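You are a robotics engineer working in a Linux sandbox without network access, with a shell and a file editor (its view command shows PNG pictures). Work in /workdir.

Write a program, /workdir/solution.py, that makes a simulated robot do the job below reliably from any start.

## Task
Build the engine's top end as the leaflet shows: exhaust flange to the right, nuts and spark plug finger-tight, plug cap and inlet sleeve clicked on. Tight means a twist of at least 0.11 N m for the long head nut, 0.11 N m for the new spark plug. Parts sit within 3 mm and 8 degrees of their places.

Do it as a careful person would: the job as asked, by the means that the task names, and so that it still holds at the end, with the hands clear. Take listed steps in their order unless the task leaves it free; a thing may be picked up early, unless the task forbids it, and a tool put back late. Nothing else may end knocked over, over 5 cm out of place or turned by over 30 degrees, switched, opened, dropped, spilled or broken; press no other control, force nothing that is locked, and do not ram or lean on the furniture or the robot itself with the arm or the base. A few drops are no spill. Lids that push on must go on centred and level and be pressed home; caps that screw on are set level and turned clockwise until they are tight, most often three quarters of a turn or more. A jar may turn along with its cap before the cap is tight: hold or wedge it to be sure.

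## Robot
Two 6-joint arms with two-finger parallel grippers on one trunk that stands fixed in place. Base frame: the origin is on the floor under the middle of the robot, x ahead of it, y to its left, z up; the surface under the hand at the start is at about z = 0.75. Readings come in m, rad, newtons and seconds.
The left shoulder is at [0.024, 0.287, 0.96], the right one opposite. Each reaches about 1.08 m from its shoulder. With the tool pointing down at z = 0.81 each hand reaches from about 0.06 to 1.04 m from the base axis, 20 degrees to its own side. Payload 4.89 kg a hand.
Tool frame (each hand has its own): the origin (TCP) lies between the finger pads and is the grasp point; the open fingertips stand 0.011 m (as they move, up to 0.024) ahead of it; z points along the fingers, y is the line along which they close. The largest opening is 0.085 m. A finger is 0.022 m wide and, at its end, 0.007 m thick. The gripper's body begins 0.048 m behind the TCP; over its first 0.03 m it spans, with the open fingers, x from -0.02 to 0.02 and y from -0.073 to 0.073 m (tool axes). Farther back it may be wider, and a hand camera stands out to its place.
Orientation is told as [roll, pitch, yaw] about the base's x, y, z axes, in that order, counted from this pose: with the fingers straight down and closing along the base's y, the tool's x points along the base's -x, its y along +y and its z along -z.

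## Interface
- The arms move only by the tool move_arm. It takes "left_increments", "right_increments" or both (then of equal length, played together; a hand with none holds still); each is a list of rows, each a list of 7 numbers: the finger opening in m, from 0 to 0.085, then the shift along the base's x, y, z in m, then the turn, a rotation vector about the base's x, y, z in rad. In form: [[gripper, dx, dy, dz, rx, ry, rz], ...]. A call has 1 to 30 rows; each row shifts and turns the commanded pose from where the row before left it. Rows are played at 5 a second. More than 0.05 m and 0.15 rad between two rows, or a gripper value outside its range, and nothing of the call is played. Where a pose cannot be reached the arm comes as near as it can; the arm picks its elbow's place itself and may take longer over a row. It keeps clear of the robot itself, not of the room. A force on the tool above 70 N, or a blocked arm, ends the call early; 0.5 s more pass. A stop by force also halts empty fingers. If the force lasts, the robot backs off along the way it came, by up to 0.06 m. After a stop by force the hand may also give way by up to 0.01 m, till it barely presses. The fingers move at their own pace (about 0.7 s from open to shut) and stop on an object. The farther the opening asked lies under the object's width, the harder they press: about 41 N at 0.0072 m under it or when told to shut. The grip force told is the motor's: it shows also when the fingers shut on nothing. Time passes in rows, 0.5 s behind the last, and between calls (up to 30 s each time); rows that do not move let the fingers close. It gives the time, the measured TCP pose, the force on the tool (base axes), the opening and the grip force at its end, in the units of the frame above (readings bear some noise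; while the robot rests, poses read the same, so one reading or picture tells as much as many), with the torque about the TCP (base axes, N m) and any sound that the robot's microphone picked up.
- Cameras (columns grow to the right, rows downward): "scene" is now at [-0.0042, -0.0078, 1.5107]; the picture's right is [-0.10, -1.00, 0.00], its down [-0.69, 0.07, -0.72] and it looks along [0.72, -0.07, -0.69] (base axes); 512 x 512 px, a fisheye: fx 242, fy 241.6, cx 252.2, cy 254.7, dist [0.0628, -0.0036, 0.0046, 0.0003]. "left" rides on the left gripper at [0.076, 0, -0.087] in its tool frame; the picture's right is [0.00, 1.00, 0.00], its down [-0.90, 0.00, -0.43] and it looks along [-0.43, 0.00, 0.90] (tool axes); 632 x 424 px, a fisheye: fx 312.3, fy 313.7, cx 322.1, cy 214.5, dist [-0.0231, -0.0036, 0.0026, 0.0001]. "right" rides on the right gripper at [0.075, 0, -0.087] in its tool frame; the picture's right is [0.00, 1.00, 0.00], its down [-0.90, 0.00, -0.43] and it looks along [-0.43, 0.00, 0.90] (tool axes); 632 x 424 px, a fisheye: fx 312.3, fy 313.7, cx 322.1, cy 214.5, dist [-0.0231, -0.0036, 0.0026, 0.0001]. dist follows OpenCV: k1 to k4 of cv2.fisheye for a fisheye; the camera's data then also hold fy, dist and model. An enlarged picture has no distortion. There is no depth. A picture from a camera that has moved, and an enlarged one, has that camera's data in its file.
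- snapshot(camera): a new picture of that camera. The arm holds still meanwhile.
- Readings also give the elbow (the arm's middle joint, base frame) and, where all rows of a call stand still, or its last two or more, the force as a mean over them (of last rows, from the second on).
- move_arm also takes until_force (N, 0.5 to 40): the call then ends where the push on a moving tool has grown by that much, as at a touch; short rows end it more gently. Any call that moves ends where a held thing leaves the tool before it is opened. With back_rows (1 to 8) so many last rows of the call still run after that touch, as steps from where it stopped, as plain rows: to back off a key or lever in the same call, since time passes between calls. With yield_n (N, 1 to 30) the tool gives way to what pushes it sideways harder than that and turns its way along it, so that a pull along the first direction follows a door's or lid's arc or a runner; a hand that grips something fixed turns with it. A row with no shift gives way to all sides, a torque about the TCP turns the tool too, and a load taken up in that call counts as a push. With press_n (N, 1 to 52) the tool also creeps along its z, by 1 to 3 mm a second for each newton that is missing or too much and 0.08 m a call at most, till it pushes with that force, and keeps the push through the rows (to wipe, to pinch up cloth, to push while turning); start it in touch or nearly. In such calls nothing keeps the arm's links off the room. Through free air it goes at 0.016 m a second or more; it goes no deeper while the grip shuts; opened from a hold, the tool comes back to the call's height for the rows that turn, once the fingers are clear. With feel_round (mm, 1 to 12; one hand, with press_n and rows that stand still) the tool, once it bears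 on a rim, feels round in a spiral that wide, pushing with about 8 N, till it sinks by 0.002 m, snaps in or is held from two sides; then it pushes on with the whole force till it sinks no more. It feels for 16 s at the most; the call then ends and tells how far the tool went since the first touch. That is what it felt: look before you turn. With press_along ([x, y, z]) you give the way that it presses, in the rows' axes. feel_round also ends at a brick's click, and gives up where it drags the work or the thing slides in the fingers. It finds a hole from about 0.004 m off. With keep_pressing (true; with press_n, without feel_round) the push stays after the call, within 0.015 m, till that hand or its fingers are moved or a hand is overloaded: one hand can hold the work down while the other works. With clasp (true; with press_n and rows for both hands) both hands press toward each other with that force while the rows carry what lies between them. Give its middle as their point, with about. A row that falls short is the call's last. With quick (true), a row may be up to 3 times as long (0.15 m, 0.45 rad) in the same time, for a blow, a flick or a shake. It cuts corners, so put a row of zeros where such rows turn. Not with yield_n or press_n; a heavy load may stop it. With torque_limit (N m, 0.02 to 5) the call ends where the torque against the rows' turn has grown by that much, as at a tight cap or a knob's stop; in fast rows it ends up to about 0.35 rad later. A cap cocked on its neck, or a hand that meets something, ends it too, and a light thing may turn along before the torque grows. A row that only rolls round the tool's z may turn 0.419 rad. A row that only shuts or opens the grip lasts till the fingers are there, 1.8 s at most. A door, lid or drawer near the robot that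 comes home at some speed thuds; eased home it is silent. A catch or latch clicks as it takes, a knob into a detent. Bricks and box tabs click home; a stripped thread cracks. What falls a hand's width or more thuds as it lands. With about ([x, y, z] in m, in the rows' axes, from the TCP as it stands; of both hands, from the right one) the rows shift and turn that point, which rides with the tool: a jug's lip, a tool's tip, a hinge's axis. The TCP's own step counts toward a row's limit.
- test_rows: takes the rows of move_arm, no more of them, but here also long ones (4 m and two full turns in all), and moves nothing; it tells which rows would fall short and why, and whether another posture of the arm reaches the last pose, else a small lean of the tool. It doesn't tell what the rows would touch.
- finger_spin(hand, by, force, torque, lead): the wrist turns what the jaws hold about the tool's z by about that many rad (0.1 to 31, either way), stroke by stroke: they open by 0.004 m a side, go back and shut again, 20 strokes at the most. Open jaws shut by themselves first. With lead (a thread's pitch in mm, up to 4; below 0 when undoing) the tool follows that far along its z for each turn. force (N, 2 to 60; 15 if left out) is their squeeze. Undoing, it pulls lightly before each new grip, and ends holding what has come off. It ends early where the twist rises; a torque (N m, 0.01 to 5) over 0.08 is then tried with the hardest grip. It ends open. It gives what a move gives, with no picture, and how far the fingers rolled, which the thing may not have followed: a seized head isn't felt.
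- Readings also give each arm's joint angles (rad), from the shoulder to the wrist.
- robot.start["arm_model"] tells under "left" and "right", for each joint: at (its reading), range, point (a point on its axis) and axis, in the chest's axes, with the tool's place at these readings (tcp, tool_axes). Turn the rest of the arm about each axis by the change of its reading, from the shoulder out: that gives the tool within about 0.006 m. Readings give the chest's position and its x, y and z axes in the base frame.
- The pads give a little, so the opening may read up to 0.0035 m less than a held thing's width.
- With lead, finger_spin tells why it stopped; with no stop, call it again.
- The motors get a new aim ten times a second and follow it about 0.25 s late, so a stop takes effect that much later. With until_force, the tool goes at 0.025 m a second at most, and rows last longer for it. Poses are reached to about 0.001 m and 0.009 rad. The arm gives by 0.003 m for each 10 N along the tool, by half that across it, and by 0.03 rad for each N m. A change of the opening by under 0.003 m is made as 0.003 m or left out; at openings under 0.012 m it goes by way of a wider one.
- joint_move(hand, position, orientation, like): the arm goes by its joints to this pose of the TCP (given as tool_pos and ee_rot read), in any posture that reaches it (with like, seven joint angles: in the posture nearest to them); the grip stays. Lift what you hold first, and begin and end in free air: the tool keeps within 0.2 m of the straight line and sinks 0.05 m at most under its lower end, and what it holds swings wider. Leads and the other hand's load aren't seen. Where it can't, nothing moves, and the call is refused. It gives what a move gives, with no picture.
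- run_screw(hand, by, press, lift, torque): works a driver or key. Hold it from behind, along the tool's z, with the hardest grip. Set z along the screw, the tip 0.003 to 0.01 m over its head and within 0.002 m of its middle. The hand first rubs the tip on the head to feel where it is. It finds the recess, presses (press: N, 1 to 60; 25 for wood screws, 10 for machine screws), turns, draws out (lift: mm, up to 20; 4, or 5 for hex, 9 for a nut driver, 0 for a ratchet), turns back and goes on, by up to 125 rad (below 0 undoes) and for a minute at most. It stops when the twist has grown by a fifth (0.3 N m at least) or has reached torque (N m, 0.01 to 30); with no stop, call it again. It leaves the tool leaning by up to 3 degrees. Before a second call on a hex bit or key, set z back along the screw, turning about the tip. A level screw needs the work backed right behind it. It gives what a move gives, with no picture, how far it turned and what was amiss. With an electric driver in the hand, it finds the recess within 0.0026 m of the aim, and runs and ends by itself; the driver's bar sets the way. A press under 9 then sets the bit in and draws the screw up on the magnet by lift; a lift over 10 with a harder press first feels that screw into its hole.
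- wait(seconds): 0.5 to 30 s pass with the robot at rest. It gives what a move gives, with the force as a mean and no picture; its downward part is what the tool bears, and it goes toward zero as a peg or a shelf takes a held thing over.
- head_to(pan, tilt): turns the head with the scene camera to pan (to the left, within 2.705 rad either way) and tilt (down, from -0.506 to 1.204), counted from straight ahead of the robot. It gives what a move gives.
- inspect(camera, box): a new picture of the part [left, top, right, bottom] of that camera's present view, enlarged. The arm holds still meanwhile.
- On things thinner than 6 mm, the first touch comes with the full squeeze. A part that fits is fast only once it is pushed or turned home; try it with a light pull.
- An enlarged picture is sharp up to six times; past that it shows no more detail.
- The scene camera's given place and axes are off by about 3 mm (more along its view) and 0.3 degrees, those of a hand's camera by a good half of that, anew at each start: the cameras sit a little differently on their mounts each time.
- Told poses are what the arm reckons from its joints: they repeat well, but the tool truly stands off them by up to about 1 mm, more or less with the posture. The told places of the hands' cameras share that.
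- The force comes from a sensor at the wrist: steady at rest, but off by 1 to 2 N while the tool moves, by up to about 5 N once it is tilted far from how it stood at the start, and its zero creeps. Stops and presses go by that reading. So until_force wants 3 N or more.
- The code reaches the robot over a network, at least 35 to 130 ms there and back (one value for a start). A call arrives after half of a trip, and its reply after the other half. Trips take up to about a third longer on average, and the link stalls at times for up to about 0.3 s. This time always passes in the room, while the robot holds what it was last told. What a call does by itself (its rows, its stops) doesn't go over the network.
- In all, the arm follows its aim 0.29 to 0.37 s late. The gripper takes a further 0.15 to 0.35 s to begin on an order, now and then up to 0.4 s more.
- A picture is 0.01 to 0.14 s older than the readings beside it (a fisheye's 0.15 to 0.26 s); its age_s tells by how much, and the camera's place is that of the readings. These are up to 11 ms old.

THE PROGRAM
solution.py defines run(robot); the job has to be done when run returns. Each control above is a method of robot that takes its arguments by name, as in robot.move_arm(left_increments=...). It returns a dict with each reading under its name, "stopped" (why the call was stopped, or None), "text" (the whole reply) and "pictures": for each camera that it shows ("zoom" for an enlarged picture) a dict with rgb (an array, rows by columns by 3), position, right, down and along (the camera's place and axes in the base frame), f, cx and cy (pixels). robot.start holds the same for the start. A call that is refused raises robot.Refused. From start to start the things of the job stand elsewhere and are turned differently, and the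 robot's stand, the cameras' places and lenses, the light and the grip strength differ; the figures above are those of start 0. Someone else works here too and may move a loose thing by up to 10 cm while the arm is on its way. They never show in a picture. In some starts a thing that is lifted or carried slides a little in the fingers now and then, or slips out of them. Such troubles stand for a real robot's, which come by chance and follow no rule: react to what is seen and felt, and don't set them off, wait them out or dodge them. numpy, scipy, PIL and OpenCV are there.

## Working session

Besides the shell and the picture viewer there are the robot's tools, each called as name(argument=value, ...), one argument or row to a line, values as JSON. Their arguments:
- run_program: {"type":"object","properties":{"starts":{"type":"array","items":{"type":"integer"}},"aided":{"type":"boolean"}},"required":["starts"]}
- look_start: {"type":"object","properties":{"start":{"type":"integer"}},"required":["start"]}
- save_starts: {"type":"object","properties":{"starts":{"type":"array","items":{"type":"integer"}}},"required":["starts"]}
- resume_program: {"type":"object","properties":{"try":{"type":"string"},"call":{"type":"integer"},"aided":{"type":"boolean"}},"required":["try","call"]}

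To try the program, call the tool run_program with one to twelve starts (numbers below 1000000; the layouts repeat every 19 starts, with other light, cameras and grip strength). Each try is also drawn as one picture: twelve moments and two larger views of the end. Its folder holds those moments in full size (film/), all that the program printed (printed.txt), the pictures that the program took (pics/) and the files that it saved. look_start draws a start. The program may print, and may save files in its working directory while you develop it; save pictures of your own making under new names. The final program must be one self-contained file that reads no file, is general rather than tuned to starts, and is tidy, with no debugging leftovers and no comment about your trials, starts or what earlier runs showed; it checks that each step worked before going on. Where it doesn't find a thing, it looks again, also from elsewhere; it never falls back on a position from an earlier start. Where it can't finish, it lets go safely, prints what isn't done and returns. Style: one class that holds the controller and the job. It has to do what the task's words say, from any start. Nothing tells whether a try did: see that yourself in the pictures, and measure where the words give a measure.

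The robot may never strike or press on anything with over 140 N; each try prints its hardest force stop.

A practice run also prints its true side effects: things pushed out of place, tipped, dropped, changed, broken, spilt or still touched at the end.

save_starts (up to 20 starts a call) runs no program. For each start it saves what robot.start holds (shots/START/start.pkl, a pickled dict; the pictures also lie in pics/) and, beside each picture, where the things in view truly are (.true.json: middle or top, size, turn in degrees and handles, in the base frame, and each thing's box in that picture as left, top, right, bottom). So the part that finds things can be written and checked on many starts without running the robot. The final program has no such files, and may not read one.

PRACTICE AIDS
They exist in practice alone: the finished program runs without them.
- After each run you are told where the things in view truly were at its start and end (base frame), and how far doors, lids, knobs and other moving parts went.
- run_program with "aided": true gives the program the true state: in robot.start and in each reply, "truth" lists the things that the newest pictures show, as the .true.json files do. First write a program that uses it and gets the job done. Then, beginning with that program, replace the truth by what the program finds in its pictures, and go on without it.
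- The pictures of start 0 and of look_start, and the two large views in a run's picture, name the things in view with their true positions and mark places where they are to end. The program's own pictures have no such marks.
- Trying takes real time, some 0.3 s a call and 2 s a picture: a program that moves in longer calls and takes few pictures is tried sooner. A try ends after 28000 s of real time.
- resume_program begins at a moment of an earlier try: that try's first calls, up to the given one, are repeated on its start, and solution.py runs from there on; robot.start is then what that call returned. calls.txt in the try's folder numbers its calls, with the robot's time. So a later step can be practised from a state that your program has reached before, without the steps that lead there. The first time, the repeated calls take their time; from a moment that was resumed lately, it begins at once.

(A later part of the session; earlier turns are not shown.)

View /tmp/m.png

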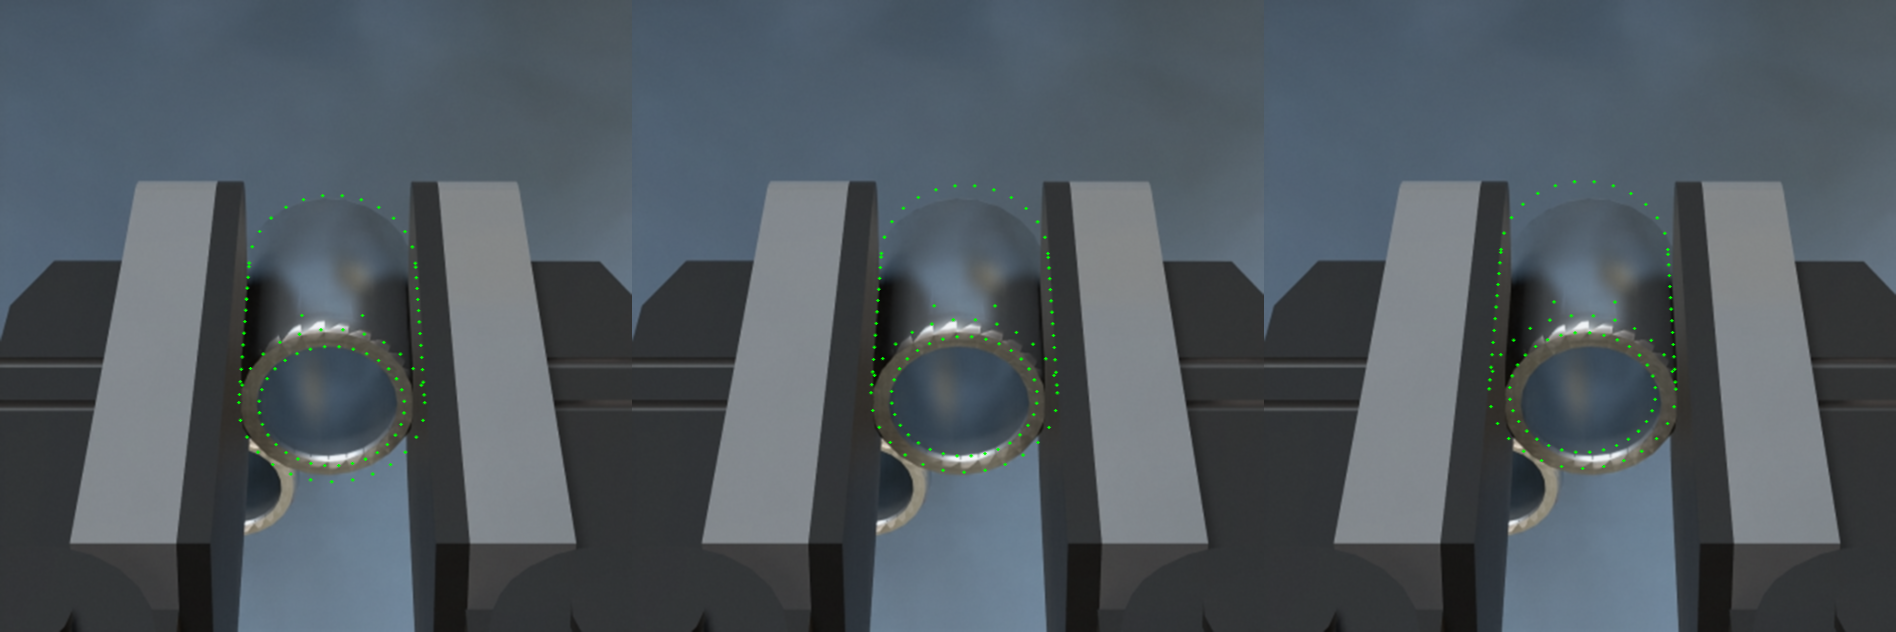

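```bash
cd /workdir && ls && ls dev src runs && wc -l src/*.py dev/*.py && cat src/0_head.py src/a_geo.py
```

```text
__pycache__
build.sh
dev
pics
runs
shots
solution.py
src
start0
truth.py
dev:
__pycache__
c1.py
c2.py
c3.py
c4.py
harness.py
m2.py
m_engine.py
m_parts.py
meas.py
mock.py
mont.py
runmock.py
show.py
t.py
x1.py
x2.py
x3.py
xbase.py
xlib.py

runs:
002_start0
003_start0
004_start0
005_start0
006_start0
007_start0
008_start0
009_start0
010_start0
011_start0

src:
0_head.py
a_geo.py
b_space.py
c1_kinds.py
d_control.py
e_station.py
   37 src/0_head.py
  237 src/a_geo.py
   70 src/b_space.py
  151 src/c1_kinds.py
  258 src/d_control.py
   44 src/e_station.py
   13 dev/c1.py
   28 dev/c2.py
   19 dev/c3.py
   13 dev/c4.py
   13 dev/harness.py
   16 dev/m2.py
   33 dev/m_engine.py
   26 dev/m_parts.py
   23 dev/meas.py
   30 dev/mock.py
   15 dev/mont.py
    5 dev/runmock.py
   37 dev/show.py
    7 dev/t.py
   99 dev/x1.py
  105 dev/x2.py
   82 dev/x3.py
   79 dev/xbase.py
   67 dev/xlib.py
 1507 total
"""Builds the top end of the engine with two arms, guided by the cameras and by touch.

Every part has an edge model. A part is found by matching its model in a plan view, measured by
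fitting the model to close pictures, measured again in the fingers, put in its place under a force
guard, and looked at once more before the next step. Lengths are metres; MM marks millimetres.
"""
import itertools
from types import SimpleNamespace

import cv2
import numpy as np
from scipy.spatial.transform import Rotation

MM = 0.001
UP = np.array([0.0, 0.0, 1.0])
HANDS = ("left", "right")
BENCH_HEIGHT = 0.75
WIDE_OPEN = 0.085
ROLL_LIMIT = 2.95
FAINT_EDGE = 0.02
EDGE_NOISE = 0.5 * MM
QUARTERS = [(1, 1), (-1, 1), (-1, -1), (1, -1)]
STUDS = [np.array([a, b, 0.0]) * 32.5 * MM for a, b in QUARTERS]
STUD_TOP = 153 * MM
PISTON_TOP = 110 * MM
DECK = 48 * MM
SPIGOT = np.array([-82.0, 0.0, 53.4]) * MM


class Setback(Exception):
    """A step went wrong in a way that another attempt may put right."""


class Unfinished(Exception):
    """The job cannot go on."""


# ---------------------------------------------------------------- geometry

def unit(v):
    v = np.asarray(v, float)
    return v / np.maximum(np.linalg.norm(v, axis=-1, keepdims=True), 1e-12)


def wrap(angle, period=2 * np.pi):
    return (angle + period / 2) % period - period / 2


def heading(angle):
    return np.array([np.cos(angle), np.sin(angle), 0.0])


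def turn(vector):
    return cv2.Rodrigues(np.asarray(vector, float))[0]


def turn_between(a, b):
    """The rotation vector that takes orientation a to orientation b."""
    return Rotation.from_matrix(b @ a.T).as_rotvec()


def angle_between(a, b):
    return float(np.arccos(np.clip(unit(a) @ unit(b), -1, 1)))


def swing(a, b):
    """The shortest rotation vector from direction a to direction b."""
    return unit(np.cross(a, b)) * angle_between(a, b)


def frame(position=(0, 0, 0), axes=np.eye(3)):
    pose = np.eye(4)
    pose[:3, :3], pose[:3, 3] = axes, position
    return pose


def upright(position, yaw=0.0):
    return frame(position, turn(UP * yaw))


def lying(position, yaw):
    """A pose whose z axis lies level along the heading, with its x axis up."""
    along = heading(yaw)
    return frame(position, np.column_stack([UP, np.cross(along, UP), along]))


def downward(position, yaw=0.0, lean=0.0):
    """A tool pose with the camera on the side of the heading; lean tips the hand to that side."""
    return frame(position, turn(UP * yaw) @ turn([0, lean, 0]) @ np.diag([1.0, -1.0, -1.0]))


def shifted(pose, by):
    return frame(pose[:3, 3] + by, pose[:3, :3])


def carry(pose, points):
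    return np.asarray(points, float) @ pose[:3, :3].T + pose[:3, 3]


def yaw_of(pose):
    return float(np.arctan2(pose[1, 0], pose[0, 0]))


def inverse(pose):
    return frame(-pose[:3, :3].T @ pose[:3, 3], pose[:3, :3].T)


# ---------------------------------------------------------------- pictures

def make_view(picture):
    axes = np.column_stack([picture["right"], picture["down"], picture["along"]])
    return SimpleNamespace(
        image=cv2.GaussianBlur(picture["rgb"].astype(np.float32) / 255, (0, 0), 0.7),
        pose=frame(picture["position"], Rotation.from_matrix(axes).as_matrix()), dist=picture.get("dist"), fingers=[],
        focal=np.array([picture["f"], picture.get("fy", picture["f"])]), centre=np.array([picture["cx"], picture["cy"]]))


def remounted(view, change):
    """The view as it would be with the lens shifted and turned on its mount."""
    return SimpleNamespace(**{**vars(view), "pose": view.lens @ change @ inverse(view.lens) @ view.pose})


def project(view, points):
    local = (np.asarray(points, float) - view.pose[:3, 3]) @ view.pose[:3, :3]
    if view.dist is None:
        scale = 1 / np.maximum(local[..., 2], 1e-3)
    else:
        radius = np.maximum(np.hypot(local[..., 0], local[..., 1]), 1e-9)
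        angle = np.arctan2(radius, local[..., 2])
        scale = angle * np.polyval([*view.dist[::-1], 1], angle ** 2) / radius
    return local[..., :2] * scale[..., None] * view.focal + view.centre


def sample(view, pixels):
    """Colours at an array (rows, columns, 2) of pixel places; NaN outside the picture."""
    pixels = np.clip(pixels, -9, 9999).astype(np.float32)
    return cv2.remap(view.image, pixels[..., 0], pixels[..., 1], cv2.INTER_LINEAR,
                     borderMode=cv2.BORDER_CONSTANT, borderValue=(np.nan,) * 3)


def colours(view, points):
    return sample(view, project(view, points)[None])[0]


def plan_grid(pose, half, step):
    """Points of a square patch in the xy plane of a pose; rows run along x, columns along y."""
    count = int(round(half / step))
    line = np.arange(-count, count + 1) * step
    x, y = np.meshgrid(line, line, indexing="ij")
    return carry(pose, np.stack([x, y, np.zeros_like(x)], -1))


# ---------------------------------------------------------------- edge models
# An edge set has rows of (point, tangent, shade). Shade +1 or -1 asks for the brighter side to
# lie right or left of the tangent as the camera sees it; 0 takes either.

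def ring(radius, z=0.0, x=0.0, y=0.0, shade=0, count=32, arc=(0, 2 * np.pi)):
    """A circle about z; seen from above, shade +1 means brighter outside."""
    a = arc[0] + (np.arange(count) + 0.5) * (arc[1] - arc[0]) / count
    c, s, one = np.cos(a), np.sin(a), np.ones(count)
    return np.column_stack([x + radius * c, y + radius * s, z * one, -s, c, 0 * one, shade * one])


def line(a, b, shade=0, count=12):
    a, b = np.asarray(a, float), np.asarray(b, float)
    points = a + np.outer((np.arange(count) + 0.5) / count, b - a)
    return np.column_stack([points, np.tile([*unit(b - a), shade], (count, 1))])


def outline(corners, z, shade=0, count=12, trim=0.0):
    """The sides of a polygon given counter-clockwise, each cut short by trim at both ends."""
    corners = np.column_stack([corners, np.full(len(corners), z)])
    return np.vstack([line(a + trim * unit(b - a), b - trim * unit(b - a), shade, count)
                      for a, b in zip(corners, np.roll(corners, -1, 0))])


def flanks(eye, radius, low, high, x=0.0, y=0.0, shade=0, count=10):
    """The two outlines of a cylinder along z as seen from eye; shade +1 means brighter outside."""
    bearing = np.arctan2(eye[1] - y, eye[0] - x)
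    spread = np.arccos(radius / max(np.hypot(eye[0] - x, eye[1] - y), 1.5 * radius))
    right, left = ([x + radius * np.cos(a), y + radius * np.sin(a)] for a in (bearing + spread, bearing - spread))
    return np.vstack([line([*right, low], [*right, high], shade, count), line([*left, high], [*left, low], shade, count)])


def placed(pose, edges):
    return np.column_stack([carry(pose, edges[:, :3]), edges[:, 3:6] @ pose[:3, :3].T, edges[:, 6]])


def edge_pixels(view, edges):
    """Where edges fall in a picture, their normals there, and pixels per metre at each."""
    at = project(view, edges[:, :3])
    along = unit(project(view, edges[:, :3] + 1e-4 * edges[:, 3:6]) - at)
    scale = view.focal[0] / np.linalg.norm(edges[:, :3] - view.pose[:3, 3], axis=1)
    return at, np.column_stack([-along[:, 1], along[:, 0]]), scale


def edge_contrast(view, at, normal, shade, offsets):
    """The step in colour across each edge at offsets (pixels) along its normal."""
    along = np.column_stack([normal[:, 1], -normal[:, 0]])
    places = at[:, None] + offsets[..., None] * normal[:, None]
    step = sum(sample(view, places + normal[:, None] + k * along[:, None])
               - sample(view, places - normal[:, None] + k * along[:, None]) for k in (-1.5, 0, 1.5)) / 3
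    size = np.nan_to_num(np.linalg.norm(step, axis=-1))
    return np.where(step.sum(-1) * shade[:, None] < 0, 0, size)


def find_edges(view, edges, reach):
    """For each model edge: the nearest clear picture edge within reach, its normal and a weight."""
    at, normal, scale = edge_pixels(view, edges)
    span = np.maximum(reach * scale, 1.5)
    offsets = np.arange(-int(span.max() + 1.5), int(span.max() + 1.5) + 1, dtype=float)
    size = edge_contrast(view, at, normal, edges[:, 6], offsets)
    before, middle, after = size[:, :-2], size[:, 1:-1], size[:, 2:]
    nearness = np.exp(-0.5 * (offsets[1:-1] / span[:, None] / 0.7) ** 2) * (abs(offsets[1:-1]) <= span[:, None] + 0.5)
    merit = np.sqrt(middle) * nearness * ((middle >= before) & (middle > after))
    rows, best = np.arange(len(at)), merit.argmax(1)
    b, m, a = before[rows, best], middle[rows, best], after[rows, best]
    offset = offsets[1:-1][best] + np.clip(0.5 * (a - b) / np.maximum(2 * m - a - b, 1e-6), -0.5, 0.5)
    weight = np.clip((m - FAINT_EDGE) / (3 * FAINT_EDGE), 0, 1) * (merit[rows, best] > 0)
    return at + offset[:, None] * normal, normal / scale[:, None], weight


def linearise(scene, values, spread, targets):
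    """How far each edge lies from its target along the normal, and how that grows with each value."""
    def misses(trial):
        return np.concatenate([((project(view, edges[:, :3]) - target) * normal).sum(1)
                               for (view, edges), (target, normal, *_) in zip(scene(trial), targets)])

    miss = misses(values)
    return miss, np.column_stack([(misses(values + 1e-3 * nudge) - miss) / 1e-3 for nudge in np.diag(spread)])


def sweep_edges(scene, spread):
    """Try thousands of values within the spread and give those at which most edges show."""
    pairs = scene(0 * spread)
    pixels = [edge_pixels(view, edges) for view, edges in pairs]
    _, slope = linearise(scene, 0 * spread, spread, [(at, normal / scale[:, None]) for at, normal, scale in pixels])
    size = np.sqrt(np.mean((slope ** 2).sum(1)))
    step = max(0.1 * MM, size / 30)
    offsets = np.arange(-120, 121) * step
    shown = np.vstack([edge_contrast(view, at, normal, edges[:, 6], np.outer(scale, offsets))
                       for (view, edges), (at, normal, scale) in zip(pairs, pixels)])
    shown = np.tanh(shown / (5 * FAINT_EDGE)).astype(np.float32)
    dice = np.random.default_rng(0)
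    rows = dice.permutation(len(slope))[:400]
    trials = dice.normal(size=(3000, len(spread)))
    for blur, width in ((0.15, 0.3), (0.08, 0.12), (0.04, 0.05), (0.02, 0)):
        table = cv2.GaussianBlur(shown[rows], (41, 1), max(blur * size / step, 0.5))
        columns = np.clip(np.rint(trials @ slope[rows].T / step).astype(int) + 120, 0, 240)
        scores = table[np.arange(len(rows)), columns].mean(1) - 0.004 * (trials ** 2).sum(1)
        trials = np.repeat(trials[np.argsort(-scores)[:60]], 25, axis=0)
        trials += width * dice.normal(size=trials.shape)
    return trials[0] * spread


def fit_edges(scene, spread, reaches, sweep=True):
    """Find the values that lay a model's edges on the pictures' edges.

    scene(values) lists (view, edges); spread says how far each value may stray from zero.
    Gives the values and the share of the edges that then have a picture edge close by.
    """
    spread = np.maximum(spread, 1e-7)
    values = sweep_edges(scene, spread) if sweep else 0 * spread
    for reach in np.array(reaches) * MM:
        found = [find_edges(view, edges, reach) for view, edges in scene(values)]
        weight = np.concatenate([w for _, _, w in found])
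        miss, slope = linearise(scene, values, spread, found)
        step = np.zeros(len(spread))
        for width in (reach, reach / 2, reach / 3, reach / 3):
            trust = weight / (1 + ((miss + slope @ step) / width) ** 2) ** 2 / EDGE_NOISE ** 2
            step = -np.linalg.solve(slope.T @ (slope * trust[:, None]) + np.eye(len(spread)),
                                    slope.T @ (trust * miss) + values / spread)
        values = values + step * spread
    return values, float(np.mean((abs(miss + slope @ step) < 0.6 * reach) * np.minimum(2 * weight, 1)))
```

```bash
cd /workdir && cat src/b_space.py src/c1_kinds.py
```

```text
# ---------------------------------------------------------------- room for the hand

def box(pose, low, high, corner=0.0):
    """A box between two corners (mm) in a pose, its upright edges rounded by corner."""
    low, high = np.array(low) * MM, np.array(high) * MM
    return carry(pose, (low + high) / 2), pose[:3, :3], (high - low) / 2, corner * MM


def box_distances(points, boxes):
    """Signed distances, points by boxes."""
    def outside(a, b):
        return np.hypot(np.maximum(a, 0), np.maximum(b, 0)) + np.minimum(np.maximum(a, b), 0)

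    middle, axes, half, corner = (np.array(column) for column in zip(*boxes))
    x, y, z = (abs((points[None] - middle[:, None]) @ axes) - half[:, None]).T
    return outside(outside(x + corner, y + corner) - corner, z)


def clearance(balls, boxes):
    return float((box_distances(balls[:, :3], boxes) - balls[:, 3:]).min())


def tip_reach(opening):
    """How far the fingertips stand ahead of the TCP."""
    return float(np.interp(opening / MM, [0, 12, 25, 40, 60, 85], [24.3, 24.3, 23.8, 22.5, 18.7, 11.0])) * MM


def hand_balls(opening):
    """The gripper with its camera as balls (x, y, z, radius) in the tool frame."""
    half, tip = opening / 2 / MM, tip_reach(opening) / MM
    balls = [(0, 0, -118, 39), (0, 0, -155, 39), (0, 0, -195, 41), (-42, 0, -92, 17), (-42, 0, -108, 17),
             (82, 0, -97, 21), (55, 0, -114, 10), (0, 0, -68, 22)]
    for side in (-1, 1):
        for x in (-7.5, 0, 7.5):
            balls += [(x, side * (half + 3.5), tip - back, 3.5) for back in (3.5, 9, 16, 24, 32)]
        for x in (-5, 5):
            balls += [(x, side * (half + 7), tip - back, 6.5) for back in (12, 22, 32)]
            balls += [(x, side * (half + out), tip - 45, 10) for out in (9, 22)]
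            balls += [(x, side * (half / 2 + 38), tip / 2 - 57, 11), (x, side * 64, -68 - half / 3, 11)]
        balls += [(0, side * 20, -48, 20), (0, side * 30, -80, 21)]
    return np.array(balls) * MM


def finger_boxes(tool, opening):
    """The fingers and their links, for what they hide from the camera."""
    half, tip = opening / 2 / MM, tip_reach(opening) / MM
    return [box(tool, (-x, min(side * inner, side * outer), tip - far), (x, max(side * inner, side * outer), tip - near))
            for side in (-1, 1) for x, inner, outer, near, far in
            ((11.5, half + 0.6, half + 8, 0, 40), (9, half + 6, half + 14, 5, 40), (20, half + 1, half + 50, 36, 110))]


def finger_edges(opening):
    """The borders of the grey strip that each finger shows the camera, in the tool frame."""
    half, tip = opening / 2 / MM, tip_reach(opening) / MM
    found = []
    for side in (-1, 1):
        inner, outer = side * (half + 1.4), side * (half + 6.5)
        found += [line([11, inner, tip - 36], [11, inner, tip - 6], side, 40),
                  line([11, outer, tip - 16], [11, outer, tip - 36], side, 40),
                  line([11, outer - side, tip - 37.4], [11, inner + side, tip - 37.4], side, 60)]
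    return np.vstack(found) * [MM, MM, MM, 1, 1, 1, 1]


def unhidden(edges, eye, inside):
    """The edges from which the way to the eye does not pass through a solid."""
    steps = np.geomspace(0.8, 130, 36) * MM
    points = edges[:, None, :3] + unit(eye - edges[:, :3])[:, None] * steps[:, None]
    return edges[~inside(points.reshape(-1, 3)).reshape(len(edges), -1).any(1)]


# ---------------------------------------------------------------- the parts, in millimetres
# A shape gives its edges as seen from an eye, tells which points lie inside it, and has a size.

def square(half):
    return [(a * half, b * half) for a, b in QUARTERS]


def hexagon(flat):
    return [flat / np.cos(np.pi / 6) * heading(np.pi / 6 + k * np.pi / 3)[:2] for k in range(6)]


def stud_holes(radius, z, shade=0):
    return np.vstack([ring(radius, z, x, y, shade, 16) for x, y in square(32.5)])


def turned_shape(sections, bore=0.0, depth=np.inf):
    """Sections (top, radius, is a hexagon) stacked along z, bored from the bottom to a depth."""
    tops = np.array([section[0] for section in sections], float)
    height, widest = tops[-1], max(radius * (1.155 if six else 1) for _, radius, six in sections)

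    def edges(eye):
        found = [ring(bore, z) for z in (0, height) if bore and z < depth]
        for low, (high, radius, six) in zip([0, *tops], sections):
            count = int(2 + (high - low) / 1.5)
            if six:
                found += [outline(hexagon(radius), z, count=5) for z in (low, high)]
                found += [line([*corner, low], [*corner, high], count=count) for corner in hexagon(radius)]
            else:
                found += [ring(radius, z, count=int(16 + 2 * radius)) for z in (low, high)]
                found += [flanks(eye, radius, low, high, count=count)]
        return np.vstack(found)

    def inside(points):
        radius, six = np.array(sections, float)[np.minimum(np.searchsorted(tops, points[:, 2]), len(tops) - 1), 1:].T
        out = np.hypot(points[:, 0], points[:, 1])
        flat = abs(points @ np.transpose([heading(k * np.pi / 3) for k in range(3)])).max(1)
        return ((np.where(six, flat, out) < radius - 0.15) & (abs(points[:, 2] - height / 2) < height / 2 - 0.15)
                & ((out > bore + 0.15) | (points[:, 2] > depth) | (bore == 0)))

    return dict(edges=edges, inside=inside, low=(-widest, -widest, 0), high=(widest, widest, height))


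def gasket_shape(bore, hole):
    found = np.vstack([outline(square(45), 1.5, count=20, trim=12), ring(bore, 1.5, count=64), stud_holes(hole, 1.5)])
    return dict(edges=lambda eye: found, inside=lambda points: points[:, 2] < 0, low=(-45, -45, 0), high=(45, 45, 1.5))


def barrel_shape():
    found = np.vstack([outline(square(45), 70, -1, 20, trim=12), ring(28.5, 69, shade=1, count=64), stud_holes(6.05, 70, 1)])
    return dict(edges=lambda eye: found, inside=lambda points: points[:, 2] < 0, low=(-52, -52, 0), high=(66, 52, 70))


def head_shape():
    fins = [(x, y, 16.5) for x in (-15, -7.5, 0, 7.5, 15) for y in (-33.5, 33.5)]
    fins += [(side * x, 0, 15.3) for x in (20, 27.3, 34.6, 42, 49.3) for side in (-1, 1)]
    found = np.vstack([outline(square(52), 12, count=20, trim=15), stud_holes(4.6, 15, 1), stud_holes(10.2, 15),
                       ring(7.4, 18, shade=1), ring(12.7, 18),
                       *[line([x + side * 1.2, y - half, 30], [x + side * 1.2, y + half, 30], count=3)
                         for x, y, half in fins for side in (-1, 1)]])
    middle, half = np.array([(x, y) for x, y, _ in fins]), np.array([(1.1, half) for _, _, half in fins])

    def inside(points):
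        return (points[:, 2] < 29.8) & (abs(points[:, None, :2] - middle) < half).all(-1).any(-1)

    return dict(edges=lambda eye: found, inside=inside, low=(-52, -52, 0), high=(52, 52, 30))


def engine_shape():
    fixed = np.vstack([outline([(77.8, 95.7), (-107.6, 95.7), (-107.6, -95.7), (77.8, -95.7)], 3.6, count=24),
                       outline(square(46), 48, -1, 16, trim=12), ring(25.65, 110, shade=-1, count=48),
                       ring(11.1, 53.4, -82, shade=1), ring(13.6, 53.4, -82), stud_holes(3, 153)])

    def inside(points):
        x, y, z = points.T
        return ((np.hypot(x, y) < 26) & (z < 109)) | ((abs(x) < 60) & (abs(y) < 50) & (z < 40)) | (
            (np.hypot(x + 82, y) < 17) & (z < 50))

    return dict(edges=lambda eye: np.vstack([fixed, *[flanks(eye, 3.95, 100, 135, x, y, 1) for x, y in square(32.5)]]),
                inside=inside, low=(-108, -96, 0), high=(78, 96, 153))


def kind(name, shape, hand, count=1, period=0.0, rest=0.0, lies_at=None):
    """A sort of part. It looks the same after a turn by period (0: any turn), stands rest above the
    bench, and if it can lie on its side its axis is then lies_at above the bench."""
    return SimpleNamespace(name=name, hand=hand, count=count, period=period, rest=rest * MM,
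                           lies_at=lies_at and lies_at * MM, height=shape["high"][2] * MM, **shape)


ENGINE = kind("engine", engine_shape(), None, period=2 * np.pi)
DOWEL = kind("hollow dowel", turned_shape([(16, 5.75, False)], 4.5), "right", 2, lies_at=5.75)
FOOT_GASKET = kind("green foot gasket", gasket_shape(29.3, 6.2), "left", period=np.pi / 2, rest=12)
BARREL = kind("cylinder barrel", barrel_shape(), "left", period=2 * np.pi)
HEAD_GASKET = kind("copper head gasket", gasket_shape(28.8, 4.5), "left", period=np.pi / 2, rest=12)
HEAD = kind("cylinder head", head_shape(), "left", period=np.pi)
WASHER = kind("head washer", turned_shape([(2.4, 9.5, False)], 4.6), "right", 4, rest=12)
NUT = kind("long head nut", turned_shape([(24, 6.5, True)], 4.2), "right", 4, period=np.pi / 3, lies_at=6.5)
PLUG = kind("new spark plug", turned_shape([(12, 7, False), (17, 10, False), (27, 10.5, True), (59, 5.9, False), (66, 3, False)]),
            "right", period=np.pi / 3, lies_at=10.5)
CAP = kind("red plug cap", turned_shape([(35, 10, False), (46, 5.5, False)], 6.3, 30), "right", lies_at=10)
SLEEVE = kind("inlet sleeve", turned_shape([(32, 17.8, False)], 13.3), "right", lies_at=18.5)
KINDS = [DOWEL, FOOT_GASKET, BARREL, HEAD_GASKET, HEAD, WASHER, NUT, PLUG, CAP, SLEEVE]


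# ---------------------------------------------------------------- measuring parts

def middle_of(sort, pose):
    return carry(pose, [0, 0, sort.height / 2])


def bounds(sort, pose):
    return box(pose, sort.low, sort.high)


def load_balls(held):
    """A held part as balls in the tool frame."""
    low, high = np.array(held.kind.low) * MM, np.array(held.kind.high) * MM
    radius = min(0.012, (high - low).min() / 2)
    lines = [np.linspace(a + radius, b - radius, int((b - a) / 0.02) + 2) for a, b in zip(low, high)]
    points = carry(held.grip, list(itertools.product(*lines)))
    return np.column_stack([points, np.full(len(points), radius)])


def seen_edges(sort, pose, view, screens=()):
    """A part's edges, in its own frame, that neither itself, the fingers nor other boxes hide."""
    eye = carry(inverse(pose), view.pose[:3, 3])
    edges = sort.edges(eye / MM) * [MM, MM, MM, 1, 1, 1, 1]
    edges = unhidden(edges, eye, lambda points: sort.inside(points / MM))
    boxes = [*screens, *view.fingers]
    if boxes and len(edges):
        edges = unhidden(edges, eye, lambda points: box_distances(carry(pose, points), boxes).min(1) < 0)
    return edges


def nudged(pose, values, axes, pivot):
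    """A pose shifted along and turned about the given axes, the turn being about pivot."""
    spin = turn(axes @ values[3:6])
    return frame(pivot + spin @ (pose[:3, 3] - pivot) + axes @ values[:3], spin @ pose[:3, :3])


def fit_part(sort, pose, views, spread, reaches=(0.8, 0.6, 0.5, 0.4), axes=np.eye(3), screens=()):
    """The pose of a part that suits the pictures best, and how well. spread: three shifts, three turns."""
    seen = [seen_edges(sort, pose, view, screens) for view in views]
    pivot = middle_of(sort, pose)

    def scene(values):
        return [(view, placed(nudged(pose, values, axes, pivot), edges)) for view, edges in zip(views, seen) if len(edges)]

    values, quality = fit_edges(scene, spread, reaches)
    return nudged(pose, values, axes, pivot), quality
```

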